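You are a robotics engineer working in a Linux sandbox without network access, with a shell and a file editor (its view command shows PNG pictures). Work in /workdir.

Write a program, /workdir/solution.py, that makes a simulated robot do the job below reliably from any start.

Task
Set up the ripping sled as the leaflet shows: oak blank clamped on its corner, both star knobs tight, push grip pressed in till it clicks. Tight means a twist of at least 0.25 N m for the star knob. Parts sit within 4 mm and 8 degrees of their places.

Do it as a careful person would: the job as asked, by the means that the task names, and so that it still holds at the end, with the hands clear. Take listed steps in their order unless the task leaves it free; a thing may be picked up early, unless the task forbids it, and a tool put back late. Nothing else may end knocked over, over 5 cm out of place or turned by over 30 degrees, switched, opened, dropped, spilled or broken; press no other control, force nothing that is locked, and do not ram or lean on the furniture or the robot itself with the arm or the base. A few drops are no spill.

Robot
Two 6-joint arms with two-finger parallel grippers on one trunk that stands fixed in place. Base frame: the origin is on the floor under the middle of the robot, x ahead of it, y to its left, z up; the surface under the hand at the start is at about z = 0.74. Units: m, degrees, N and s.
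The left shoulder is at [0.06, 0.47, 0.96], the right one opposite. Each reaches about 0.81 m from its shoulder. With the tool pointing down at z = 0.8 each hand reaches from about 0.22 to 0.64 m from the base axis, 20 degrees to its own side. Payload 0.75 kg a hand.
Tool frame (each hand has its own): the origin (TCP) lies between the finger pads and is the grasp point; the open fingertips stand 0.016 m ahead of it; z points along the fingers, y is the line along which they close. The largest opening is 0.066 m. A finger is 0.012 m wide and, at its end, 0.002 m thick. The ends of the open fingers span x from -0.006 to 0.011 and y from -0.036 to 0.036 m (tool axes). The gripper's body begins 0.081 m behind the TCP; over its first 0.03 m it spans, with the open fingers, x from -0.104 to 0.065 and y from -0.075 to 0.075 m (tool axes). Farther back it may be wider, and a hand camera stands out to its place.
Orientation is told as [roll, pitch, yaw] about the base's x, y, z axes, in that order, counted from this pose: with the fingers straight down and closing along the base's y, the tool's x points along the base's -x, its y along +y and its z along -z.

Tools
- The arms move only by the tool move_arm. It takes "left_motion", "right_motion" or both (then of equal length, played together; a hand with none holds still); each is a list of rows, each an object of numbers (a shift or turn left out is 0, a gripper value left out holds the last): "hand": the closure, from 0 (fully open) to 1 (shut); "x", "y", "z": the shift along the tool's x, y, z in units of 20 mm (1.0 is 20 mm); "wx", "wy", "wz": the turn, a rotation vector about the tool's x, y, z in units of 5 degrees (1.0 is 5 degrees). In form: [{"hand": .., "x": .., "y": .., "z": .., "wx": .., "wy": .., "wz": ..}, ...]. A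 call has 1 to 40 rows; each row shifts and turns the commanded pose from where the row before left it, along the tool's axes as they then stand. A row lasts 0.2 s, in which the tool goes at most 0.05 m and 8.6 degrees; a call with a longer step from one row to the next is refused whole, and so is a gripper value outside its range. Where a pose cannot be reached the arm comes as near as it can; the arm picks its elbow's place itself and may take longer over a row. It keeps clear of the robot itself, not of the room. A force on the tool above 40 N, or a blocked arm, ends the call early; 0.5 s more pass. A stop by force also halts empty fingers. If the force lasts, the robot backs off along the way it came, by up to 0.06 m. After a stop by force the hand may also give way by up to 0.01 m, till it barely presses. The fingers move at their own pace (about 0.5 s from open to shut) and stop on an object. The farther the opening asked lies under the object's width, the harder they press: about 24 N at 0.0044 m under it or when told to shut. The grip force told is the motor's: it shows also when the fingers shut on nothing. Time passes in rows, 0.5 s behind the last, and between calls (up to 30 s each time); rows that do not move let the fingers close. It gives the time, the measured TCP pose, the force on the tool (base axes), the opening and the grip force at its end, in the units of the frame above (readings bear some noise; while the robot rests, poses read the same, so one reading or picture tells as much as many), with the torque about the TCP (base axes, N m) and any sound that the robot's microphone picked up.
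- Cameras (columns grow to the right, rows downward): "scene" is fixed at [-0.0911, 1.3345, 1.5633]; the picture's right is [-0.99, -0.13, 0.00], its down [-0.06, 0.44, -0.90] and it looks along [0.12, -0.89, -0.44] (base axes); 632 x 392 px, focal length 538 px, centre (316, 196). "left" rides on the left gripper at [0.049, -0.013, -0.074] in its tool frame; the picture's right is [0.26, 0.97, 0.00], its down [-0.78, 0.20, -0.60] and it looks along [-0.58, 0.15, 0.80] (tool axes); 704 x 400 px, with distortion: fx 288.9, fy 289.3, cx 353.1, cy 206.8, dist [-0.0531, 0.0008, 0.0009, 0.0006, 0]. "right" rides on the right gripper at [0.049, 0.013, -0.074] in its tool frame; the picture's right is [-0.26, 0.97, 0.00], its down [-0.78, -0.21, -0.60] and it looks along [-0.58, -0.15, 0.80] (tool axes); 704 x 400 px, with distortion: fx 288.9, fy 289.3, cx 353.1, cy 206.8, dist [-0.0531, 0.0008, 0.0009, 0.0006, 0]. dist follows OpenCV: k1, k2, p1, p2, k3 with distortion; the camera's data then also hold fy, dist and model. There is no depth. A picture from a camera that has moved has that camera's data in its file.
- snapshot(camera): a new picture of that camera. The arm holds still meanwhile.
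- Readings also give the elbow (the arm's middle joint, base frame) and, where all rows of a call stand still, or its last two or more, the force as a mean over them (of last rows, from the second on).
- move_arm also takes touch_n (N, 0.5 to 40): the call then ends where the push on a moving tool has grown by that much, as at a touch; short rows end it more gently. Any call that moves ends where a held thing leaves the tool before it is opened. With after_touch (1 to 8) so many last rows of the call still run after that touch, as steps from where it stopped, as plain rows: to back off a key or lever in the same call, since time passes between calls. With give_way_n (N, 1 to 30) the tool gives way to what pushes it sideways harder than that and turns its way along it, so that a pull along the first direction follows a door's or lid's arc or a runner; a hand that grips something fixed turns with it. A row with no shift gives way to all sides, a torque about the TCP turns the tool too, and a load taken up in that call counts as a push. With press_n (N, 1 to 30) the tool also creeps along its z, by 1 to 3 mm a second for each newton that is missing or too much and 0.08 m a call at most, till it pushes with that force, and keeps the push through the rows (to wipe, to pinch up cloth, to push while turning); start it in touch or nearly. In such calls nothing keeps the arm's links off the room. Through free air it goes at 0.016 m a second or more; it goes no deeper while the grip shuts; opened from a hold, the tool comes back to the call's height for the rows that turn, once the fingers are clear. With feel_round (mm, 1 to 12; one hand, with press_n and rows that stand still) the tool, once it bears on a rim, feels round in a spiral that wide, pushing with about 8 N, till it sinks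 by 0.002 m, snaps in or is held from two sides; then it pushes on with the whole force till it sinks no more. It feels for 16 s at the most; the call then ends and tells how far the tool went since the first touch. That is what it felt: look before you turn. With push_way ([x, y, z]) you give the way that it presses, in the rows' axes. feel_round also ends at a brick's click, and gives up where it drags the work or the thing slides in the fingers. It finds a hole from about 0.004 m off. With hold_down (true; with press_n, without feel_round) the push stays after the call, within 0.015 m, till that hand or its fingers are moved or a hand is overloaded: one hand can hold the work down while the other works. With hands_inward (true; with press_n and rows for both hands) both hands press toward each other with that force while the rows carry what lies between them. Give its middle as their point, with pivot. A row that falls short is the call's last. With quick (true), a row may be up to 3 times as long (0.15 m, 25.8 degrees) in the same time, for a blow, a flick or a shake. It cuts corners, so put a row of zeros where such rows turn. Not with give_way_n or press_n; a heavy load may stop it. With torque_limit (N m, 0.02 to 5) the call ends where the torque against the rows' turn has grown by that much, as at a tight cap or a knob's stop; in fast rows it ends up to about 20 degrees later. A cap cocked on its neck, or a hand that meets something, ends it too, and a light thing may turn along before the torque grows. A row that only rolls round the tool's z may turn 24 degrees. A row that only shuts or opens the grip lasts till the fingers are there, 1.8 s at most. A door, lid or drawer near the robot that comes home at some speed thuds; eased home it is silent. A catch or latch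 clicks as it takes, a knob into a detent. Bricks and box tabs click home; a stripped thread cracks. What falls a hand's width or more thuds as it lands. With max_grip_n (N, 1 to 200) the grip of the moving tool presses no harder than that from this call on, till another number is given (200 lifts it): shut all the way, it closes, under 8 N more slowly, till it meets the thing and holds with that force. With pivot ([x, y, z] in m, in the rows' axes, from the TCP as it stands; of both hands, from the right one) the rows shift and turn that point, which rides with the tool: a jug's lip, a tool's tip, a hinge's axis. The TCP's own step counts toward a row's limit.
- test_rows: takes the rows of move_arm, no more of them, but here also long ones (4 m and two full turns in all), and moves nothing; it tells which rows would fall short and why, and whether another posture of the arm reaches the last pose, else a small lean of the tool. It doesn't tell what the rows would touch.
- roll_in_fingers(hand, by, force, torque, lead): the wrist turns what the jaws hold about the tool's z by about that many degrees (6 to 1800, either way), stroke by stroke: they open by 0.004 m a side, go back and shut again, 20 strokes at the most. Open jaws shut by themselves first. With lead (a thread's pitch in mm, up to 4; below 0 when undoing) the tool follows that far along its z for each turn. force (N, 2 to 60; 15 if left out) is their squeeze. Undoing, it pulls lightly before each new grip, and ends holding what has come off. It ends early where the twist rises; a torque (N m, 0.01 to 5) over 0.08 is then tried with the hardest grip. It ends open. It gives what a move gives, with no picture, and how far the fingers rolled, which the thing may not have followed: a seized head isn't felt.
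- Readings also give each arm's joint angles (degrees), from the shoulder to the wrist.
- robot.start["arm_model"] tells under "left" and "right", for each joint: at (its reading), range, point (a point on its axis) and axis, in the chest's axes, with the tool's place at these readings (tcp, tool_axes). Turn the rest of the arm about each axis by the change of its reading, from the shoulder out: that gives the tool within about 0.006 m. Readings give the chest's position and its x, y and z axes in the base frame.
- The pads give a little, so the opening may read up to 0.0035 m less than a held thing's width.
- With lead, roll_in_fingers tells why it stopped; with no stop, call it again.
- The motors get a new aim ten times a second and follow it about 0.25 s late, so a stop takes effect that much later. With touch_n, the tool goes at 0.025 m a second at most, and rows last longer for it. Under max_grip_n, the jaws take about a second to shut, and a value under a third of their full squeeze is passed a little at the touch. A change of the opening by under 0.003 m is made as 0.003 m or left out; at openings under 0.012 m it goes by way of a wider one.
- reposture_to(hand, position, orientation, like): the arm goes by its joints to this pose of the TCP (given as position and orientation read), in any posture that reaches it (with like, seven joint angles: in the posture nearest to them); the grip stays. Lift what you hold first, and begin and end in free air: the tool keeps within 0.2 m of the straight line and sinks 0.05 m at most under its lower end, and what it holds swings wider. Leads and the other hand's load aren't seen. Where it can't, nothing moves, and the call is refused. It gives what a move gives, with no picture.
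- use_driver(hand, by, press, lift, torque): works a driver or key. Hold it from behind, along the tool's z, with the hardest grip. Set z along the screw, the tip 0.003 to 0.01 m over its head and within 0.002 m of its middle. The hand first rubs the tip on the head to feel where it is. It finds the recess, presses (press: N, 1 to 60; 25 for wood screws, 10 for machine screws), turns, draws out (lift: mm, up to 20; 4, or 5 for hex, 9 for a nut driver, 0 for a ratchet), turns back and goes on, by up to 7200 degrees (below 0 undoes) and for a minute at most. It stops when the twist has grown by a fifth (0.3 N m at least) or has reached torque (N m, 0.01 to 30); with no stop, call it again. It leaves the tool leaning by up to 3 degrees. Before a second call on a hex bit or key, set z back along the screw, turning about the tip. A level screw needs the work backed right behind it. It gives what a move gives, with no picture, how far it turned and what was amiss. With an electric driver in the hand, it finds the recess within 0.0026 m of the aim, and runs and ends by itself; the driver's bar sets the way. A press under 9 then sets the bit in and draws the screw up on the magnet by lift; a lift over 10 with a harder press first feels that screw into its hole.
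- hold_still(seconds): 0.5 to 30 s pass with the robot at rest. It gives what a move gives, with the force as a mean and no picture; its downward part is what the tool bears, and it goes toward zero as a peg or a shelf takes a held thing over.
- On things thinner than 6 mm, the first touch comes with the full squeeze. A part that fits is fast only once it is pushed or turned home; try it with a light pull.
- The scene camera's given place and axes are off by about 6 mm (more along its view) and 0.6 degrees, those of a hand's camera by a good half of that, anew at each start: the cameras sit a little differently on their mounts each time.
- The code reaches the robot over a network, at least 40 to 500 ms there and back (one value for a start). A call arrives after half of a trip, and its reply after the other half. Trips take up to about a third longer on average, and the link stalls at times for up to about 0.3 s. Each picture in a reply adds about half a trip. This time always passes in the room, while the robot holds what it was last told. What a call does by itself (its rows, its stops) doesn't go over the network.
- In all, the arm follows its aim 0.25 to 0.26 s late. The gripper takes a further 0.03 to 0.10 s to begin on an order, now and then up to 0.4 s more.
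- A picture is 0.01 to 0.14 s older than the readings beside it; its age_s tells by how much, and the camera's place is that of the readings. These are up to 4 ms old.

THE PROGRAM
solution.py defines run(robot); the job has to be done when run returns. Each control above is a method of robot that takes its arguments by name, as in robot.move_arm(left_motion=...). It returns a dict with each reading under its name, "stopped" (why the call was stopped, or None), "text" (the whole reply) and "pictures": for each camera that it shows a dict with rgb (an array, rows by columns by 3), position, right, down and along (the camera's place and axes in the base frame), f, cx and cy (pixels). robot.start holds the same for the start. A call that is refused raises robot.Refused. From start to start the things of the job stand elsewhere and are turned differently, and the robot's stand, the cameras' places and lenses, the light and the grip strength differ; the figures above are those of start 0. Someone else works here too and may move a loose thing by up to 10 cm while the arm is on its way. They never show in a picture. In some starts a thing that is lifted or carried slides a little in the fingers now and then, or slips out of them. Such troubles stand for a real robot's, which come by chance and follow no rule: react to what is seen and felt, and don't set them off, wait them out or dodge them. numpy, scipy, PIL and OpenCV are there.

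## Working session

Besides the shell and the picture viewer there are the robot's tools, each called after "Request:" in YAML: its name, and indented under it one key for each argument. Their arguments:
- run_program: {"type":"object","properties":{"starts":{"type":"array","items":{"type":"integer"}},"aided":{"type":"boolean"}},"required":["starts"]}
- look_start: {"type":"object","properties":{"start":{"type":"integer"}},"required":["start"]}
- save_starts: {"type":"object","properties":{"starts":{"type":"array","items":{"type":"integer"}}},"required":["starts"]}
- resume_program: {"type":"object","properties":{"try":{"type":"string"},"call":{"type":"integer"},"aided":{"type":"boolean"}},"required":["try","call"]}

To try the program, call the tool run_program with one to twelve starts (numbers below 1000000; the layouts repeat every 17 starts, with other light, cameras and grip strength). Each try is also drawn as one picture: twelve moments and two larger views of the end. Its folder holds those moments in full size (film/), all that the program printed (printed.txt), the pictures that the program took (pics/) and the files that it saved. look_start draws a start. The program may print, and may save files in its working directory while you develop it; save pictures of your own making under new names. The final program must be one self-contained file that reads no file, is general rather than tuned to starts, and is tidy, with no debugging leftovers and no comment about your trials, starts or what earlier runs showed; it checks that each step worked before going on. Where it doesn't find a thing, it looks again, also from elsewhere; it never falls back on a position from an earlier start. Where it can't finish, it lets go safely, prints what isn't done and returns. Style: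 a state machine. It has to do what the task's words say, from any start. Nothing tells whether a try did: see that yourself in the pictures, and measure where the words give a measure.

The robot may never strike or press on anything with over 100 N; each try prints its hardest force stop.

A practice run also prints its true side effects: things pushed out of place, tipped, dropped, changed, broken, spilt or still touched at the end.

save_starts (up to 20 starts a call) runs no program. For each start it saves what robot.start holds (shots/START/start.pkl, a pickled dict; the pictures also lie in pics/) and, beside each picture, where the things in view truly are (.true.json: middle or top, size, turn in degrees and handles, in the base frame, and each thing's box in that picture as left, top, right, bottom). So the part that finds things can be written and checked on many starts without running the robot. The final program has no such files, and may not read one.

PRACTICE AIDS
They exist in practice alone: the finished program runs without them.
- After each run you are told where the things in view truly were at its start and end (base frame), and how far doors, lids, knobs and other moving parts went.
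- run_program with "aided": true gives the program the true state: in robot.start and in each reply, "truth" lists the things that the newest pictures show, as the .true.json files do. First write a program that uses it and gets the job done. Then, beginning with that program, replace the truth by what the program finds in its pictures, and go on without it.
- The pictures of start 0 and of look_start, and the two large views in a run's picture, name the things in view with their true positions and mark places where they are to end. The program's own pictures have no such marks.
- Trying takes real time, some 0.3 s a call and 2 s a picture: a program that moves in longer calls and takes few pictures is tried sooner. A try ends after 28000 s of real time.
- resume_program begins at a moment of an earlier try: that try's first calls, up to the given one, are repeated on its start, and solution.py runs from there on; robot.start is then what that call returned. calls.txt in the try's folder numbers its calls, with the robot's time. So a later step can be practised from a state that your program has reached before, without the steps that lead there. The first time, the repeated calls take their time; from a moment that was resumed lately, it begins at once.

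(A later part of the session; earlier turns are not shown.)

```bash
cd /workdir && cat src/j_rig.py
```

```text
from i_plan import *


# ---------------------------------------------------------------- the robot at the table

TABLE = 0.74
LOOK = unit([0, -0.42, 1])
# Views for the left arm: the spot from a middle, the camera's distance, and the tool's swing, tilt and roll.
SLED_VIEWS = [(0, 0, 0.3, 0, 0, 0), (0, 0, 0.24, 30, 15, -60), (0, 0, 0.24, -30, 15, 60), (0, 0, 0.22, 0, 35, 0),
              (0, 0, 0.27, 0, 10, 100)]
TABLE_VIEWS = [(-0.18, 0.04, 0.32, 0, 0, -45), (-0.22, 0.2, 0.32, 0, -20, -20), (-0.17, 0.33, 0.32, 0, -10, 10),
               (0, 0.3, 0.32, 0, 0, 60), (0.02, 0.36, 0.32, 0, 25, 0), (0.18, 0.36, 0.32, 0, 15, 0),
               (0.18, 0.2, 0.32, 30, 15, -30), (0.17, 0, 0.32, 0, 20, -30)]
CLOSE_VIEWS = [(0, 0, 0.18, 0, 15, -60), (0, 0, 0.18, 0, 15, 50)]
NEAR_VIEWS = [(0, 0, 0.3, 0, 0, -70), (0, 0, 0.27, 0, 10, 0), (0, 0, 0.3, 0, 0, 70)]


class Lost(Trouble):
    """A thing that isn't where it was thought to be."""

    def __init__(self, thing):
        super().__init__(f"the {thing.kind.name} isn't where it was")
        self.thing = thing


def upright(turn):
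    """The tool's turn with its tilt taken out."""
    axis = np.cross(turn[:, 2], -UP)
    return rot(unit(axis) * math.atan2(norm(axis), -turn[2, 2])) @ turn


class Rig:
    """Both arms and what they know of the table: how they get about, and how they look at things."""

    def __init__(self, robot):
        self.link = Link(robot)
        self.arms = self.link.arms
        self.table, self.gauge, self.sled, self.things, self.missing = TABLE, None, None, [], []
        self.clutter = np.full(Space.X.shape, 0.18, np.float32)
        self.bare = np.zeros(Space.X.shape, bool)
        self.remap()

    # ------------------------------------------------------------ getting about

    def chart(self, but=(), extra=()):
        standing = [thing for thing in self.things if thing.carrier not in self.arms and thing not in but]
        return Space(self.table, self.clutter, self.bare, bodies(standing) + list(extra))

    def remap(self, *but):
        self.space = self.chart(but)

    def other(self, arm):
        return self.arms[1 - self.arms.index(arm)]

    def load(self, arm):
        return next((thing for thing in self.things if thing.carrier is arm), None)

    def hull(self, arm):
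        """Points all over the gripper and what it holds."""
        load = self.load(arm)
        return np.vstack([BODY_SKIN, *on_fingers(FINGER_SKIN, arm.width if load else OPEN)]
                         + ([apply(load.local, load.kind.cloud[::5])] if load else []))

    def travel(self, arm, goal, width=None):
        """Goes to these joint readings, over all that stands in the way."""
        points, ways = self.hull(arm), []
        if width is not None:
            arm.hand = 1 - width / OPEN
        for lifts in sorted(itertools.product((0, 4, 8, 14, 22), repeat=2), key=sum):
            corners = [arm.q] + [q - [0, lift * DEG, 0, 0, 0, 0] for q, lift in zip((arm.q, goal), lifts) if lift] + [goal]
            poses = arm.pose(np.vstack([np.linspace(a, b, 3 + int(np.abs(a - b).max() / 0.04))
                                        for a, b in zip(corners, corners[1:])]))
            height = (poses[:, 2, :3] @ points.T).min(1) + poses[:, 2, 3] - self.table
            clear = np.minimum(self.space.clear(poses, points), height - 0.06)
            along = np.r_[0, np.cumsum(np.linalg.norm(np.diff(poses[:, :3] @ [0.08, 0, 0, 1], axis=0), axis=1))]
            need = np.minimum(np.minimum(clear[0] + 0.3 * along, clear[-1] + 0.3 * (along[-1] - along)), 0.03)
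            ways.append(((clear - need).min() - sum(lifts) * 0.05 * MM, corners))
            if (clear - need).min() > -3 * MM:
                break
        if max(way[0] for way in ways) < -6 * MM: say("   tight travel", max(way[0] for way in ways) / MM)  #dev
        arm.move(*max(ways, key=lambda way: way[0])[1][1:])

    def park(self, arm):
        goal = arm.joints(frame(rot_z(-0.3 * arm.sign) @ DOWN, arm.shoulder + [0.27, 0.02 * arm.sign, 0.09]))[0]
        if np.abs(goal - arm.q).max() > 0.12:
            self.travel(arm, goal)

    def use(self, arm):
        """Readies one arm for work, and gets the other out of its way."""
        self.remap()
        self.park(self.other(arm))
        arm.sync()

    def vantage(self, arm, point, distance, turn):
        """Joint readings at which the camera looks at a point from about so far, the tool turned about like this."""
        options = np.array(list(itertools.product(range(-40, 41, 10), range(-30, 51, 10), (1, 1.2, 1.45, 1.75))))
        outward = rot_z(heading(point - arm.shoulder))
        poses = np.tile(np.eye(4), (len(options), 1, 1))
        poses[:, :3, :3] = outward @ spin(1, -options[:, 1] * DEG) @ outward.T @ spin(2, options[:, 0] * DEG) @ turn
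        ahead = arm.seat[:3, 3] + distance * options[:, 2:] * (arm.seat[:3, :3] @ LOOK)
        poses[:, :3, 3] = point - (poses[:, :3, :3] @ ahead[..., None])[..., 0]
        q, spare = arm.joints(poses)
        fine = (spare > 0.01) & (arm.room(q) > 8 * DEG) & (self.space.clear(poses, self.hull(arm)) > 0.018)
        cost = (((options - [0, 0, 1]) / [20, 10, 0.12]) ** 2).sum(1)
        return q[fine][cost[fine].argmin()] if fine.any() else None

    # ------------------------------------------------------------ looking

    def look(self, arm):
        picture = self.link.call("snapshot", camera=arm.side)["pictures"][arm.side]
        LOG["pics"].append(dict(n=LOG["count"], side=arm.side, q=arm.q, w=arm.width, cam=arm.camera(), seat=arm.seat, tool=arm.pose(), truth=self.link.reply.get("truth"), tag="", items=[], things=[(t.kind.name, t.pose) for t in self.things], jpg=cv2.imencode(".jpg", np.asarray(picture["rgb"])[..., ::-1], [cv2.IMWRITE_JPEG_QUALITY, 96, cv2.IMWRITE_JPEG_SAMPLING_FACTOR, cv2.IMWRITE_JPEG_SAMPLING_FACTOR_444])[1], meta={k: v for k, v in picture.items() if k != "rgb"}))  #dev
        return Sight(arm, picture).mask()

    def tour(self, arm, middle, views, spin_by=0):
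        """Takes these views round a point, as far as the arm can."""
        sights, side = [], -arm.sign
        for x, y, distance, swing, tilt, roll in views:
            point = middle + [x, side * y, 0]
            turn = rot_z(heading(point - arm.shoulder) + side * swing * DEG) @ rot_y(-tilt * DEG) @ DOWN
            q = self.vantage(arm, point, distance, turn @ rot_z(side * (roll + spin_by) * DEG))
            if q is not None:
                self.travel(arm, q, None if self.load(arm) else OPEN)
                sights.append(self.look(arm))
        return sights

    def view(self, arm, thing, turn):
        """Pictures of a resting thing from close by: of its middle, or of both ends of a long one."""
        sights, half = [], thing.kind.cloud[:, 1].max() * thing.pose[:3, 1] * 0.8
        for point in [thing.middle + half, thing.middle - half] if thing.kind is BLANK else [thing.middle]:
            q = self.vantage(arm, point, 0.165, upright(turn))
            if q is not None:
                self.travel(arm, q, OPEN)
                sights.insert(0, self.look(arm))
        sights = sights or self.tour(arm, thing.middle, NEAR_VIEWS[1:2])
        if not sights:
            raise Trouble(f"there is no way to look at the {thing.kind.name}")
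        return sights

    def assembly(self):
        """The sled and the parts that sit snugly in it, as one shape."""
        shape = Shape()
        shape.join(SLED.shape, np.eye(4), 1)
        for thing in self.things:
            if thing.snug:
                shape.join(thing.kind.shape, thing.local, 3)
        return shape

    def lock(self, sight, reach):
        """The sled's match in a picture, within so many millimetres of its place; None if it isn't plain to see."""
        cov, shape, pose = 4 * self.gauge.doubt(sight), self.assembly(), self.sled.pose
        others = bodies([thing for thing in self.things if not thing.snug], self.sled)
        others.append((GRIPPER, self.other(sight.arm).pose()))
        match = fit([(sight.view, sight.camera, others)], shape, pose, cov, (5, 3, 2, 1.2, 0.8, 0.8))
        if reach and match.count > 20 and (match.score < 0.64 or cov[3, 3] > DEG ** 2):
            wide = roam(sight, shape, pose, cov + spread(5, 5, 0, 0, 0, 3), others, reach)
            say("   roamed", match.score, "->", wide.score, wide.count, gap(pose, wide.pose) / U6)  #dev
            match = wide if wide.merit > max(match.merit + 0.04, 0.56) and wide.count > 80 else match
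        say("   sled", match.score, match.count, gap(pose, match.pose) / U6)  #dev
        return match if match.merit > 0.54 else None

    def fix(self, sight, reach=0):
        """Corrects the sled's place and the arm's errors by a picture; gives the sled's pose as that one shows it."""
        self.gauge.loosen(0.5 * MM, 0.2 * DEG)
        match = self.lock(sight, reach)
        if match is None:
            return None
        shown("fix", (SLED, match.pose))  #dev
        moved = gap(self.sled.pose, match.pose)
        if norm(moved[:2]) > 3 * MM or abs(moved[5]) > DEG:
            self.gauge.loosen(norm(moved[:2]), abs(moved[5]))
        seen = inv(sight.camera) @ match.pose
        self.gauge.learn([(sight.arm, sight.q, seen, match.info)])
        return sight.camera @ seen

    def regain(self, arm):
        """Finds the sled again from farther off."""
        for view in NEAR_VIEWS:
            for sight in self.tour(arm, self.sled.pose[:3, 3], [view]):
                if self.fix(sight, 42) is not None:
                    return self.remap()
                match = find_sled(sight, self.assembly(), self.table, spread(20, 20, 1, 0.3, 0.3, 8))
                if match.score > 0.58 and match.count > 150:
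                    self.gauge.move(match.pose)
                    self.fix(sight)
                    return self.remap()
        raise Trouble("the sled isn't to be seen")

    def locate(self, thing, sights):
        """Sets a resting thing's pose by pictures from close by, the newest first."""
        kind, others, widths = thing.kind, bodies(self.things, thing), (6, 4, 2, 1.2, 0.8)
        square = squared(kind, thing.pose, self.table)
        prior = thing.pose if square is None else square
        shifts = np.array([shift(x, y) for x in np.arange(-9, 10, 3) * MM for y in np.arange(-9, 10, 3) * MM])
        scores = scan(sights[0].view, kind.shape, inv(sights[0].camera) @ prior, inv(prior) @ shifts @ prior, 9)
        starts, match = [prior] + peaks(scores, shifts @ prior, 2, 4 * MM), NO_MATCH
        if square is not None:
            match = best(lay_over(kind, start, resting(kind, start, 3, 4, 0.5, 0.2), sights, others, widths) for start in starts)
        if kind.leans or match.score < 0.66:
            askew = best(lay_over(kind, start, resting(kind, start, 3, 4, 3, 6), sights, others, widths)
                         for start in starts + [thing.pose])
            say("   askew", match.score, askew.score, gap(prior, askew.pose) / U6)  #dev
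            match = askew if askew.merit > match.merit + 0.04 else match
        say("   locate", kind.name, match.score, match.sureness, match.count, gap(prior, match.pose) / U6)  #dev
        shown("locate", (kind, match.pose))  #dev
        newest = lay_over(kind, match.pose, spread(1, 1, 1, 1, 1, 1), sights[:1], others, (1.2, 0.8))
        if match.sureness < 0.38 or newest.count > 30 and newest.score < 0.3:
            raise Lost(thing)
        thing.place(match.pose, thing.carrier)

    def behold(self, thing, sight):
        """Sets a held thing's pose in the fingers by a picture."""
        kind, others, prior = thing.kind, bodies(self.things, thing), thing.pose
        pad = inv(thing.local) @ shift(*PAD)
        cov = adjoint(pad) @ spread(1.2, 0.6, 1.2, 2, 5, 2) @ adjoint(pad).T
        slides = np.array([pad @ frame(rot_y(a * DEG), mm(x, 0, z)) @ inv(pad)
                           for a in range(-36, 37, 6) for x in range(-12, 13, 3) for z in range(-9, 13, 3)])
        scores = scan(sight.view, kind.shape, inv(sight.camera) @ prior, slides, 11, 100)
        stayed, *slid = [lay_over(kind, prior @ slide, cov, [sight], others, (6, 4, 2, 1.2, 0.8, 0.8))
                         for slide in [np.eye(4)] + peaks(scores, slides, 3, 4 * MM)]
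        least = np.clip(0.58, stayed.score + 0.1, stayed.score + 0.17)
        match = best([stayed] + [match for match in slid if match.score > least and match.evidence > stayed.evidence + 10])
        say("   behold" if match is stayed else "   SLID", kind.name, match.score, match.count, gap(prior @ pad, match.pose @ pad) / U6, [round(m.score, 2) for m in [stayed] + slid])  #dev
        shown("behold", (kind, match.pose))  #dev
        if match.merit > 0.42:
            thing.place(match.pose, thing.carrier)

    def witness(self, thing, goal):
        """Sets a long held thing's pose by the other hand's picture of its end and the sled, which it hides from its own."""
        holder, arm, reach = thing.carrier, self.other(thing.carrier), thing.kind.cloud[:, 1].max()
        end = min(apply(goal, [(0, reach, 0), (0, -reach, 0)]), key=lambda point: norm(point - arm.shoulder))
        hand = [(GRIPPER, holder.pose())]
        self.space = self.chart(extra=hand + [(thing.kind.shape, thing.pose)])
        arm.sync()
        for sight in self.tour(arm, end, [(0, 0, 0.18, 0, 0, -45)]):
            sled = self.fix(sight, 21)
            if sled is None:
                self.regain(arm)
                break
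            match = best(lay_over(thing.kind, thing.pose @ shift(y=y), spread(2, 3, 2, 1.5, 2, 1.5), [sight],
                                  bodies(self.things, thing) + hand, (6, 4, 2, 1.2, 0.8, 0.8)) for y in mm(0, -5, 5, -10, 10))
            say("   witness", match.score, match.count, gap(thing.pose, match.pose) / U6, "z", (match.pose - thing.pose)[:3, 3] / MM)  #dev
            shown("witness", (thing.kind, match.pose))  #dev
            if match.merit > 0.5:
                thing.place(self.sled.pose @ inv(sled) @ match.pose, holder)
        self.remap()

    def observe(self, thing, seated):
        """Looks at a held part and its seat, which is given in the sled's frame; gives the seat as the hand will find it."""
        sight, sled = self.look(thing.carrier), None
        self.behold(thing, sight)
        if thing.kind is BLANK:
            self.witness(thing, self.sled.pose @ seated)
        else:
            sled = self.fix(sight, 9)
        return (self.sled.pose if sled is None else sled) @ seated

    def is_seated(self, arm, thing, seated):
        """Looks at a part that was let go in its seat, which is given in the sled's frame, and notes where it truly is."""
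        self.use(arm)
        kind, sights = thing.kind, self.view(arm, thing, arm.pose()[:3, :3])
        if self.fix(sights[0], 21) is None:
            self.regain(arm)
        fell = norm(gap(self.sled.pose @ seated, thing.pose)[:3]) > 12 * MM
        for again in (True,) if fell else (False, True):
            sights = sights + self.tour(arm, thing.middle, CLOSE_VIEWS) if again else sights
            goal, others = self.sled.pose @ seated, bodies(self.things, thing)
            snug = lay_over(kind, goal, resting(kind, goal, 0.7, 2, 0.3, 0.5), sights, others, (3, 2, 1.2, 0.8))
            free = best(lay_over(kind, start, spread(2, 2, 2, 4, 4, 4), sights, others, (6, 4, 2, 1.2, 0.8))
                        for start in (goal, thing.pose, shift(z=8 * MM) @ goal))
            say("   SEATED?", kind.name, snug.score, snug.count, gap(goal, snug.pose) / U6, "free", free.score, gap(goal, free.pose) / U6)  #dev
            shown("seated", (kind, (snug if snug.merit > free.merit - 0.1 else free).pose))  #dev
            for match in (snug, free):
                off = gap(goal, match.pose)
                if match.merit > max(0.42, free.merit - 0.1) and norm(off[:3]) < 3.2 * MM and norm(off[3:]) < 7 * DEG:
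                    thing.place(match.pose, self.gauge, kind in (VEE, STOP, GRIP, POST, BLANK))
                    return True
            if free.merit > (0.45 if again else max(0.58, snug.merit + 0.22)):
                thing.place(free.pose)
                return False
        raise Lost(thing)

    # ------------------------------------------------------------ looking round

    def overview(self, arm):
        """A picture that shows the sled, and the sled's pose in it."""
        for x, y in ((0.48, 0), (0.45, 0.15), (0.45, -0.15), (0.6, 0), (0.35, 0)):
            for sight in self.tour(arm, np.array([x, y, self.table]), [(0, 0, 0.39, 0, 0, -45)]):
                match = find_sled(sight, SLED.shape, self.table, spread(20, 20, 15, 4, 4, 8))
                if match.score > 0.66 and match.count > 250:
                    return sight, match.pose
        raise Trouble("the sled isn't to be seen")

    def calibrate(self):
        """Finds the sled, and from views of it, how far the arms and their cameras are from their readings."""
        sightings, taken = [], []
        for arm in self.arms:
            self.use(arm)
            first, pose = self.overview(arm)
            if arm is self.arms[0]:
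                level = frame(rot_z(heading(pose[:3, 0])), [*pose[:2, 3], self.table]) @ SLED.rests[0]
                self.gauge = Gauge(self.arms, level)
                self.sled = Thing(SLED, level, self.gauge)
                self.things = [self.sled]
                self.clutter[np.hypot(Space.X - level[0, 3], Space.Y - level[1, 3]) < 0.33] = 0.1
                self.remap()
            sights = [first] + self.tour(arm, self.sled.pose[:3, 3], SLED_VIEWS)
            arm.seat, score = find_mount([sight.unmask().view for sight in sights[:3]], arm.width, arm.seat)
            say("mount", arm.side, score)  #dev
            count = 0
            for sight in sights:
                match = self.lock(sight.mask(), 42)
                if match and match.score > 0.68 and match.count > 60:
                    sightings.append((arm, sight.q, inv(sight.camera) @ match.pose, match.info))
                    self.gauge.learn(sightings, afresh=True)
                    count += 1
            if count < 3 or score < 0.55:
                raise Trouble(f"the {arm.side} camera couldn't be set by the sled")
            taken += sights + self.tour(arm, self.sled.pose[:3, 3], TABLE_VIEWS)
        for sight in taken:
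            match = self.lock(sight, 0) if all(sight.q is not q for _, q, _, _ in sightings) else None
            if match and match.score > 0.72 and match.count > 150:
                sightings.append((sight.arm, sight.q, inv(sight.camera) @ match.pose, match.info))
        self.gauge.learn(sightings, afresh=True)
        self.gauge.anchor()
        self.table = (self.sled.pose @ inv(SLED.rests[0]))[2, 3]
        say("errors", [arm.errors[5:11] / DEG for arm in self.arms], "sled", self.sled.pose[:3, 3] / MM)  #dev
        return taken

    def lacking(self, kind):
        return kind.count - sum(thing.kind is kind for thing in self.things)

    def take_stock(self, sights):
        """Adds the things that these pictures show on the table and that aren't known yet."""
        for kind in KINDS:
            seeds = seeds_for(kind, sights, self.table, self.things, self.lacking(kind))
            self.things += find(kind, seeds, sights, self.things, self.lacking(kind))

    def map_table(self, sights):
        """Notes what else stands on the table, and the bare table among the kit."""
        heights, bare = carve(sights, self.table, self.things)
        self.clutter = heights * ~(footprints(self.things, self.table, 0.012) & (heights < 0.03))
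        among = np.zeros(heights.shape, np.uint8)
        corners = np.argwhere(footprints(self.things, self.table, 0.008))[:, ::-1].astype(np.int32)
        cv2.fillConvexPoly(among, cv2.convexHull(corners), 1)
        self.bare = (bare | footprints(self.things[1:], self.table, 0.012)) & (cv2.dilate(among, np.ones((13, 13))) > 0)
        self.remap()

    def ground(self):
        """The table with the known things on it."""
        return Space(self.table, np.zeros_like(self.clutter), self.bare, bodies(self.things), True)

    def suspects(self, kind, spot, reach, sights):
        """The places within so far of a spot where the pictures hint at a thing of this kind, the likeliest first."""
        ground, turns, places = self.ground(), lies(kind), []
        tiles = [spot + [x, y, 0] for x, y in itertools.product(np.arange(-12, 13) * 0.1, repeat=2) if math.hypot(x, y) <= reach]
        away = cv2.distanceTransform(np.uint8(~self.bare), cv2.DIST_L2, 3) * Space.CELL
        guesses = [fallen(kind, turns, tile, 48 * MM, sights, ground, False) for tile in tiles
                   if PLATFORM[0] < tile[0] < 0.86 and abs(tile[1]) < 0.8 and away[Space.cells(tile)] < 0.22]
        poses = peaks(*map(np.concatenate, zip(*guesses)), 50, 8 * MM) if guesses else []

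        def promise(match):
            middle = apply(match.pose, kind.middle)
            return match.sureness - 0.3 * min(norm(middle - spot), 0.3) - 0.1 * (self.clutter[Space.cells(middle)] > 0.04)

        for match in sorted(likeliest(kind, poses, 7, sights, ground, self.things), key=promise, reverse=True):
            middle = apply(match.pose, kind.middle)
            if match.sureness > 0.34 and all(norm(middle - place) > 0.025 for place in places):
                say("   suspect", match.sureness, middle / MM, "lying", kind.lying(match.pose))  #dev
                places.append(middle)
        return places

    def miss(self, thing):
        """Takes a thing off the map and puts it on the list of those to look for."""
        thing.place(thing.pose)
        self.things.remove(thing)
        self.missing.append(thing)

    def recheck(self, spot, sights):
        """Misses the loose parts near a spot that aren't in their places in these pictures."""
        for thing in [thing for thing in self.things if thing.kind.pinches and not thing.carrier]:
            if norm(thing.middle - spot) < 0.06 + thing.kind.radius:
                match = lay_over(thing.kind, thing.pose, resting(thing.kind, thing.pose, 3, 5, 1.5, 3), sights,
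                                 bodies(self.things, thing), (6, 4, 2, 1.2, 0.8))
                say("   recheck", thing.kind.name, match.sureness, match.count)  #dev
                if match.count > 150 and match.sureness < 0.33:
                    self.miss(thing)

    def examine(self, kind, spot, reach, least):
        """Looks from close by for a thing of this kind within so far of a spot, however it lies; tells if it is there."""
        arm = min(self.arms, key=lambda arm: norm(arm.shoulder - spot))
        self.use(arm)
        sights = self.tour(arm, spot, [(0, 0, 0.15 + kind.radius, 0, 10, roll) for roll in (-75, 0, 75)])
        self.recheck(spot, sights)
        match = pick_out(kind, spot, reach, sights, self.ground(), self.things)
        say("   examined", match.sureness, match.merit, apply(match.pose, kind.middle) / MM, "lying", kind.lying(match.pose), "up", match.pose[2, :3])  #dev
        if sights: shown("examine", (kind, match.pose))  #dev
        thing = Thing(kind, match.pose)
        if match.sureness < least + 0.08 * (self.clutter[Space.cells(thing.middle)] > 0.012):
            return False
        self.things.append(thing)
        self.clutter[footprints([thing], self.table, 0.015)] = 0
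        return True

    def fill_gaps(self, sights):
        """Has a closer look where the survey's pictures hint at a part that is still lacking."""
        for kind in KINDS:
            places = self.suspects(kind, self.sled.pose[:3, 3], 1.2, sights) if kind.pinches and self.lacking(kind) else []
            for place in places[:3]:
                if self.lacking(kind):
                    self.examine(kind, place, 28 * MM, 0.5)

    def seek(self, kind, spot, rounds):
        """Looks for a missing thing round the spot where it was last, and then all over the table; less choosy each round."""
        sights, seen, least, sled = [], [], 0.46 - 0.025 * rounds, self.sled.pose[:3, 3]
        spot = np.r_[spot[:2], self.table]
        near, far = sorted(self.arms, key=lambda arm: norm(arm.shoulder - spot))
        for arms, point, views, reach in (([near], spot, NEAR_VIEWS, 0.15), ([far], spot, NEAR_VIEWS, 0.45),
                                          ([near, far], sled, TABLE_VIEWS, 1.2)):
            for arm in arms:
                self.use(arm)
                sights += self.tour(arm, point, views, (0, 35, -35)[rounds % 3])
            places = [place for place in self.suspects(kind, spot, reach, sights)
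                      if all(norm(place - other) > 0.025 for other in seen)][:4 if point is sled else 2]
            if any(self.examine(kind, place, 28 * MM, least) for place in places):
                return True
            if not seen and self.examine(kind, spot, 72 * MM, least):
                return True
            seen += places + [spot]
        return False
```

```bash
cd /workdir && cat src/i_plan.py
```

```text
from h_find import *


# ---------------------------------------------------------------- grasps and plans

SLACK = 8 * MM
PITCH = 1.25 * MM
GAZE = unit([-0.55, 0, 1])
CORNERS = np.vstack([skin(spans, 1000) for spans in GRIPPER_BOXES]) * MM


class Seat:
    """A part's place on the sled, the part in it, if any, and whether all is done there.

    depth: how far down the part goes into it; ease: the height at which the hand lets go; sweep: through how many
    of the part's equal turns the hand has to turn it after that.
    """

    def __init__(self, kind, x, y, z, depth, ease=2, sweep=0, roll=0):
        self.kind, self.depth, self.ease, self.sweep = kind, depth * MM, ease * MM, sweep
        self.pose = frame(rot_y(roll * DEG), mm(x, y, z))
        self.thing, self.done, self.turned, self.stroke, self.tight = None, False, 0.0, None, False

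    @property
    def height(self):
        """How far a knob still has to be screwed down."""
        return self.ease - PITCH * self.turned / (2 * math.pi)


class Hold:
    """A grasp of one arm: the tool's pose in the part's frame, the part's width there, and the cost so far.

    shallow: the fingertips are set on what the part lies on before they shut.
    """

    def __init__(self, arm, kind, grasp, width, cost):
        self.arm, self.kind, self.grasp, self.width, self.cost = arm, kind, grasp, width, cost
        self.shut, self.least, self.shallow = grasp, width, kind is WASHER and apply(grasp, FINGER_TIP * MM)[:, 2].min() > MM
        self.widest = np.abs(apply(inv(grasp), kind.cloud)[:, 1]).max() < width / 2 + 2 * MM or kind is BAR

    def way_out(self, tools):
        """The way that the open hand leaves the part: straight up where the part lets it, else along the fingers."""
        return np.where(self.widest & (np.abs(tools[..., 2:3, 1]) < 0.3), UP, -tools[..., :3, 2])


def span(points):
    """The least opening at which the fingers keep clear of points in the tool's frame; infinite if the palm doesn't."""
    x, y, z = points.T / MM
    x0, x1, flare = (np.interp(-z, -FINGER_SECTIONS[:, 0], column) for column in FINGER_SECTIONS[:, 1:4].T)
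    return 2 * MM * (np.abs(y) - flare)[(z < 16) & (x > x0) & (x < x1)].max(initial=0) if z.min() > -60 else np.inf


def edge_grasps(tilt):
    """Further grasps of a washer at one tilt: nearer to the pads' edges, and by their lower corners alone."""
    R, corner = rot_y(tilt) @ DOWN, np.clip(tilt / (30 * DEG), -0.8, 0.8) * -4.85 * MM
    origins = [(UP * MM - R @ (PAD + mm(aside, 0, short)), demerit)
               for aside, short, demerit in ((0, 1, 1.5), (0, 2, 4), (-3, 0, 2), (3, 0, 2), (-5.5, 0, 5), (5.5, 0, 5))]
    origins.append(((-R[0] @ [TIP_X + corner, 0, TIP], 0, (1.6 - (FINGER_TIP @ R[2]).min()) * MM), 4 + (tilt / (14 * DEG)) ** 2))
    return [(frame(R, origin), 24 * MM, demerit) for origin, demerit in origins]


@functools.lru_cache(None)
def grasps(kind):
    """The grasps all round each of the kind's pinches, with their widths and demerits."""
    found = [grasp for tilt in range(-60, 61, 6) for grasp in edge_grasps(tilt * DEG)] if kind is WASHER else []
    points = kind.shape.cloud(32)
    for point, axis, width, demerit in kind.pinches:
        across = {"x": rot_z(90 * DEG), "y": np.eye(3), "z": rot_x(90 * DEG)}[axis]
        for flip, angle in itertools.product(circle(2), circle(60)):
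            R = across @ rot_y(angle) @ DOWN @ rot_z(flip)
            grasp = frame(R, mm(*point) - R @ PAD)
            cloud = apply(inv(grasp), points)
            if (0 < span(cloud) <= (width + 1.6) * MM
                    and all(np.abs(kind.alike @ grasp - other).max((1, 2)).min() > 5e-4 for other, _, _ in found)):
                found.append((grasp, width * MM, demerit))
    return found


def poise(hold, table, tools):
    """How awkward the tool's tilt is at these poses; infinite where it is too flat, or meets the table or the platform."""
    tips = np.vstack(on_fingers(FINGER_TIP, hold.width + SLACK))
    ahead, high = (tools[:, k, :3] @ CORNERS.T + tools[:, k, 3:] for k in (0, 2))
    low = np.minimum((tools[:, 2, :3] @ tips.T).min(1) + tools[:, 2, 3], high.min(1) - BODY_MARGIN)
    fine = (tools[:, 2, 2] < -0.42) & (low > table + 0.8 * MM) & ((ahead > PLATFORM[0]) | (high > PLATFORM[1])).all(1)
    tilt = np.arccos(-tools[:, 2, 2].clip(-1, 1))
    return np.where(fine, (tilt / (32 * DEG)) ** 2 + np.maximum(0.8 + tools[:, 2, :3] @ GAZE, 0), np.inf)


def strain(hold, space, tools, rise, rough=False):
    """How awkward it is to take up or set down a part with the tool at these poses; infinite where it won't do.

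    The part goes straight up or down by rise. A rough reckoning doesn't heed what stands on the table.
    """
    flat = tools.reshape(-1, 4, 4)
    cost, poised = np.full(len(flat), np.inf), poise(hold, space.table, flat)
    at = np.flatnonzero(poised < np.inf)
    if not len(at):
        return cost.reshape(tools.shape[:-2])
    ways = np.repeat(flat[at][None], 3, 0)
    ways[1, :, :3, 3] += 0.035 * hold.way_out(flat[at])
    ways[2, :, 2, 3] += rise
    q, spare = hold.arm.joints(ways)
    spare, room = spare.min(0), hold.arm.room(q).min(0)
    ok = (spare > 5 * MM) & (room > 10 * DEG) & (np.ptp(q, axis=0).max(-1) < 1)
    at, ways = at[ok], ways[:, ok]
    cost[at] = poised[at] + 4 * np.maximum(1 - spare[ok] / 0.025, 0) ** 2 + 3 * np.maximum(1 - room[ok] / (28 * DEG), 0) ** 2
    if len(at) and not rough:
        steps = [ways[0] + share * (ways[k] - ways[0]) for k, share in ((0, 0), (1, 0.3), (1, 0.7), (2, 0.3), (2, 1))]
        clear = space.gripper(np.array(steps), hold.width + SLACK).min(0)
        between = space.clear(ways[0], np.vstack(on_fingers(FINGER_SKIN[FINGER_SKIN[:, 2] < 0], max(hold.least - SLACK, 0))))
        cost[at] += np.where((clear > 0.7 * MM) & (between > 0), 5 * np.maximum(1 - clear / (7 * MM), 0) ** 2, np.inf)
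    return cost.reshape(tools.shape[:-2])


def throughout(costs, count):
    """For each entry along the last axis, the worst of it and the next so many, going round."""
    return np.max([np.roll(costs, -k, -1) for k in range(count + 1)], 0)


class Plan:
    """A part, its hold, the pose at which to let go of it, the seat there if any, and the cost of the whole way."""

    def __init__(self, thing=None, hold=None, target=None, seat=None, cost=np.inf):
        self.thing, self.hold, self.target, self.seat, self.cost = thing, hold, target, seat, cost


def cheapest(plans):
    return min(plans, key=lambda plan: plan.cost, default=Plan())


class Planner:
    """Plans a part's way to a seat: at once if one hand can do it, else by a stop on the way."""

    LIFT = 0.045

    def __init__(self, arms, space, sled, thing, toll=0):
        self.arms, self.space, self.sled, self.thing, self.kind, self.toll = arms, space, sled, thing, thing.kind, toll

    def reach(self, hold, poses, seat=None, rough=False):
        """For each pose of the part: the hold's cost with the strain there, and the best of the equal turns."""
        turns = self.kind.as_good[::-1]
        tools = poses[:, None] @ turns @ hold.shut
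        costs = strain(hold, self.space, tools, seat.depth - seat.ease + 0.02 if seat else self.LIFT, rough)
        if hold.shallow and not seat and self.thing.carrier not in self.arms:
            tips, levels = on_fingers(FINGER_TIP, hold.width + 1.5 * SLACK), poses[:, None, 2, 3] - 3 * MM
            costs[~(self.space.bears(tools, tips[0], levels) | self.space.bears(tools, tips[1], levels))] = np.inf
        costs = throughout(costs, seat.sweep if seat else 0)
        return hold.cost + costs.min(1), turns[costs.argmin(1)]

    def over(self, seat):
        return shift(z=seat.ease) @ self.sled @ seat.pose

    def holds(self, seat=None, shunned=()):
        """All ways to take the part where it is, or to hold it in a seat; those like one that failed cost more."""
        pose, found = self.over(seat) if seat else self.thing.pose, []
        for arm in self.arms:
            for grasp, width, demerit in grasps(self.kind):
                (cost,), (turn,) = self.reach(Hold(arm, self.kind, grasp, width, demerit), pose[None], seat)
                if cost < np.inf:
                    found.append(Hold(arm, self.kind, turn @ grasp, width, cost))
        if not found and not seat:
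            found = self.skewed()
        for hold, failed in itertools.product(found, shunned):
            hold.cost += 2.0 * (norm(gap(pose @ hold.grasp, failed) / [1, 1, 1, 30, 30, 30]) < 0.012)
        return sorted(found, key=lambda hold: hold.cost)

    def skewed(self):
        """Ways to take a part that is hard to reach: short of its middle, or askew so that the fingers turn it as they shut."""
        pose, options = self.thing.pose, []
        swept = np.vstack([apply(shift(z=-z) @ pose, self.kind.cloud[::2]) for z in mm(0, 6, 12, 24)])
        yaws, leans, backs, rises = np.array(list(itertools.product(
            np.radians(range(-48, 49, 8)), np.radians([-9, 0, 9]), mm(0, 5, 10, 14), mm(0, 3.5)))).T
        turns = np.array([frame(rot_z(yaw) @ rot_x(lean)) for yaw, lean in zip(yaws, leans)])
        for grasp, width, demerit in grasps(self.kind):
            tools, costs = pose @ self.kind.alike @ grasp, demerit + 6 * abs(yaws) + 12 * abs(leans) + 400 * (backs + rises)
            for tool in tools[(tools[:, 2, 2] < -0.5) & (np.abs(tools[:, 2, 1]) < 0.13)]:
                pad = frame(rot_z(heading(tool[:3, 1]) - 90 * DEG), apply(tool, PAD))
                shut = np.repeat(tool[None], len(backs), 0)
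                shut[:, :3, 3] -= backs[:, None] * tool[:3, 2] * [1, 1, 0] - rises[:, None] * UP
                askew = pad @ turns @ inv(pad) @ shut
                for arm in self.arms:
                    rough = costs + strain(Hold(arm, self.kind, grasp, width, 0), self.space, askew, self.LIFT, True)
                    options += [(rough[k], costs[k], arm, askew[k], shut[k], width) for k in np.flatnonzero(rough < np.inf)]
        found = []
        for _, cost, arm, askew, shut, width in sorted(options, key=lambda option: option[0])[:3000]:
            wide = max(span(apply(inv(askew), swept)), width) if len(found) < 24 else np.inf
            if wide < OPEN - SLACK and span(apply(shift(z=2 * MM) @ inv(shut) @ pose, self.kind.cloud)) > 0.8 * width:
                hold = Hold(arm, self.kind, inv(pose) @ askew, wide, cost)
                hold.widest, hold.shut, hold.least = True, inv(pose) @ shut, width
                hold.cost += strain(hold, self.space, askew, self.LIFT)
                found += [hold] if hold.cost < np.inf else []
        return found

    def direct(self, holds, seat):
        best = Plan()
        for hold in holds:
            if hold.cost < best.cost:
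                (cost,), (turn,) = self.reach(hold, self.over(seat)[None], seat)
                if cost < best.cost:
                    best = Plan(self.thing, hold, self.sled @ seat.pose @ turn, seat, cost)
        return best

    def stops(self, way):
        """The poses in which the part could be set down this way on free spots of the table, and their demerits."""
        cells = tuple(np.argwhere(self.space.open[::10, ::10] > 0.016).T * 10)
        spots = np.array([shift(x, y, self.space.table) for x, y in zip(Space.X[cells], Space.Y[cells])]).reshape(-1, 1, 4, 4)
        upright = abs(way[2, 2]) > 0.99
        yaws = [0] if upright and len(self.kind.as_good) >= 24 else circle(24)[:24 // (self.kind.turns if upright else 1)]
        turned = np.array([frame(rot_z(yaw)) @ shift(*-apply(way, self.kind.middle)[:2]) @ way for yaw in yaws])
        poses = (spots @ turned).reshape(-1, 4, 4)
        room = self.space.room(poses, self.kind.cloud[::9])
        return poses[room > 10 * MM], 3 * np.maximum(1 - room[room > 10 * MM] / 0.035, 0)

    def fitness(self, hold, way):
        """A hold's cost together with its least awkwardness when the part lies this way."""
        poses = shift(x=0.5, z=self.space.table) @ way @ self.kind.as_good
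        return hold.cost + poise(hold, self.space.table, poses @ hold.shut).min()

    def fittest(self, holds, way):
        """The holds that best suit the part when it lies this way."""
        costs = np.array([self.fitness(hold, way) for hold in holds])
        return [holds[k] for k in np.argsort(costs)[:24] if costs[k] < np.inf]

    def righting(self):
        """The holds with which the part could go on to a further stop, in its usual rest."""
        holds = [Hold(arm, self.kind, *grasp) for arm in self.arms for grasp in grasps(self.kind)]
        for hold in holds:
            hold.cost = 14 + self.fitness(hold, self.kind.rests[0])
        return holds

    def detour(self, poses, number):
        """A guess at what is left to do from poses of this rest that no hand can take the part to its seat from."""
        return 25 + 20 * number + 40 * np.max([np.linalg.norm(poses[..., :3, 3] - arm.shoulder, axis=-1) for arm in self.arms], 0)

    def by_stop(self, holds, ends, number):
        """The best way by a stop in one of the part's rests; failing that, a stop that eases the way."""
        way, pose = self.kind.rests[number], self.thing.pose
        holds, ends, (poses, demerits) = self.fittest(holds, way), self.fittest(ends, way), self.stops(way)
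        if not holds or not len(poses):
            return Plan()
        ends += self.fittest(self.righting(), way) if number else []
        demerits += 2 + 2 * number + (4 if self.kind in (POST, WASHER) else 0)
        detour = self.detour(poses, number)
        if self.thing.carrier not in self.arms:
            detour[detour > self.detour(pose, self.kind.lying(pose)) - 2] = np.inf

        def costs(chosen, rough):
            down = [self.reach(hold, poses[chosen], rough=rough) for hold in holds]
            onward = [self.reach(hold, poses[chosen], rough=rough)[0] for hold in ends]
            return np.array([cost for cost, _ in down]) + np.min(onward + [detour[chosen]], 0) + demerits[chosen], down

        order, best = np.argsort(costs(np.arange(len(poses)), True)[0].min(0)), Plan()
        for chosen in (order[:30], order[30:200:5], order[200:2000:50]):
            if len(chosen) and best.cost > 15:
                total, down = costs(chosen, False)
                h, k = np.unravel_index(total.argmin(), total.shape)
                best = cheapest([best, Plan(self.thing, holds[h], poses[chosen[k]] @ down[h][1][k], None, total[h, k])])
        return best

    def indirect(self, holds, seat):
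        """The best way by a stop on the table."""
        ends, best = self.holds(seat), Plan()
        for number in range(1 if self.kind is WASHER else len(self.kind.rests)):
            if best.cost > 4 + 2 * number:
                best = cheapest([best, self.by_stop(holds, ends, number)])
        return best

    def way(self, holds, seat):
        """The best way; one by a stop has to be better by the toll."""
        plan = self.direct(holds, seat)
        other = Plan() if plan.cost < 7 + self.toll else self.indirect(holds, seat)
        return other if other.cost + self.toll < plan.cost else plan

    def stroke(self, seat):
        """The hold with which to start the best clockwise stroke round a knob in its seat, and the stroke's angle."""
        pose, turns = self.sled @ seat.pose, np.array([frame(rot_z(-a)) for a in circle(36)])
        strokes = []
        for arm in self.arms:
            for grasp, width, _ in grasps(self.kind):
                costs = strain(Hold(arm, self.kind, grasp, width, 0), self.space, pose @ turns @ grasp, 0.02)
                for count in (4, 6, 9, 12, 15, 18, 24):
                    worst = throughout(costs, count) + 40 / count
                    strokes.append((Hold(arm, self.kind, turns[worst.argmin()] @ grasp, width, worst.min()), count * 10 * DEG))
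        return min(strokes, key=lambda stroke: stroke[0].cost)


class Foreman:
    """Settles which part is moved next, and where to."""

    def __init__(self, rig, steps):
        self.rig, self.steps = rig, steps
        self.shunned, self.prospects, self.stops = [], {}, collections.Counter()

    def seats(self, kind):
        return next(step for step in self.steps if step[0].kind is kind)

    def loose(self, kind):
        seated = [seat.thing for step in self.steps for seat in step]
        return [thing for thing in self.rig.things if thing.kind is kind and thing not in seated]

    def astray(self, thing):
        """Whether a loose part lies on the sled."""
        return (np.abs(apply(inv(self.rig.sled.pose), thing.middle)[:2]) < mm(65, 150)).all()

    def planner(self, thing, gone=(), ghosts=()):
        """A planner for a thing, as if some things were gone and some seats were filled."""
        sled = self.rig.sled.pose
        space = self.rig.chart([thing, *gone], [(seat.kind.shape, sled @ seat.pose) for seat in ghosts])
        return Planner(self.rig.arms, space, sled, thing, 2 * self.stops[thing.kind])

    def before(self, step):
        return [seat for earlier in self.steps[:self.steps.index(step)] for seat in earlier if not seat.thing]

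    def next_move(self, seats):
        """The plan to follow next, given the seats whose turn it is; None if there is none."""
        due = self.loose(seats[0].kind)
        return (self.rescue() or self.unblock([thing for thing in due if not self.planner(thing, due).holds()])
                or self.deliver(seats) or self.unblock(due))

    def rescue(self):
        """A plan to move a later part now, or what is in its way, if the parts before it would put it out of reach."""
        for step in self.steps:
            ghosts = self.before(step)
            for thing in self.loose(step[0].kind) if ghosts else ():
                fresh = thing not in self.prospects
                if fresh:
                    gone = [other for seat in ghosts for other in self.loose(seat.kind)]
                    holds = self.planner(thing, gone, ghosts + step[:2 * len(step) - 2]).holds()
                    self.prospects[thing] = holds[0].cost if holds and not self.astray(thing) else np.inf
                prospect, plan = self.prospects[thing], Plan()
                holds = self.planner(thing).holds(shunned=self.shunned) if prospect > 8 else []
                if holds and holds[0].cost < max(prospect - 3, 2 * prospect - 13):
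                    planner = self.planner(thing, ghosts=ghosts)
                    plan = cheapest(planner.indirect(holds, seat) for seat in step)
                elif fresh and prospect == np.inf:
                    plan = self.unblock([thing]) or plan
                if plan.cost < 20 + prospect:
                    say("rescue", thing.kind.name, float(prospect), float(plan.cost))  #dev
                    del self.prospects[thing]
                    self.prospects.pop(plan.thing, None)
                    return plan
        return None

    def deliver(self, seats):
        """The plan that best gets a loose part on its way to one of these seats, with an eye to its twin."""
        plans = {}
        for thing in self.loose(seats[0].kind):
            planner = self.planner(thing)
            holds = planner.holds(shunned=self.shunned)
            plans.update({(thing, seat): (planner, holds, planner.direct(holds, seat)) for seat in seats})

        def cost(pair):
            rest = sum(min(plans[other][2].cost, 12) for other in plans if not set(other) & set(pair))
            far = norm(pair[0].middle - apply(self.rig.sled.pose, pair[1].pose[:3, 3]))
            return min(plans[pair][2].cost, 12) + 0.99 * rest + 0.01 * far - 24 * self.astray(pair[0])

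        for thing, seat in sorted(plans, key=cost):
            planner, holds, _ = plans[thing, seat]
            plan = planner.way(holds, seat)
            if plan.hold:
                return plan
        return None

    def removable(self, thing):
        """The seated parts that can come off again, in the leaflet's order backwards; of two, the nearer to a thing first."""
        side = apply(inv(self.rig.sled.pose), thing.middle)[1]
        filled = [seat for step in self.steps[::-1] for seat in (step if side > 0 else step[::-1]) if seat.thing]
        return [seat.thing for seat in itertools.takewhile(lambda seat: seat.kind is not GRIP, filled)
                if all(seat.pose[1, 3] * other.pose[1, 3] < 0 for other in filled if other.kind is KNOB)]

    def unblock(self, things):
        """A plan to move another part that keeps the hands from one of these: a loose one, or else one that is seated."""
        for thing in [thing for thing in things if not self.planner(thing).holds()]:
            loose = [other for step in self.steps for other in self.loose(step[0].kind) if other is not thing]
            nearest = sorted(loose, key=lambda other: norm(other.middle - thing.middle))[:5]
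            for gone in [[other] for other in nearest] + list(itertools.accumulate([part] for part in self.removable(thing))):
                holds, other = self.planner(thing, gone).holds(), gone[0]
                if holds:
                    hand = [(box_shape(200, 200, 3), shift(*(thing.pose @ holds[0].grasp)[:2, 3], self.rig.table))]
                    planner = Planner(self.rig.arms, self.rig.chart([other], hand), self.rig.sled.pose, other)
                    plan = planner.indirect(self.planner(other).holds(shunned=self.shunned), self.seats(other.kind)[0])
                    if plan.hold:
                        self.vacate(other)
                        return plan
        return None

    def vacate(self, thing):
        """Counts a part as loose again."""
        for seat in self.seats(thing.kind):
            if seat.thing is thing:
                seat.thing, seat.done, seat.tight = None, False, False
```

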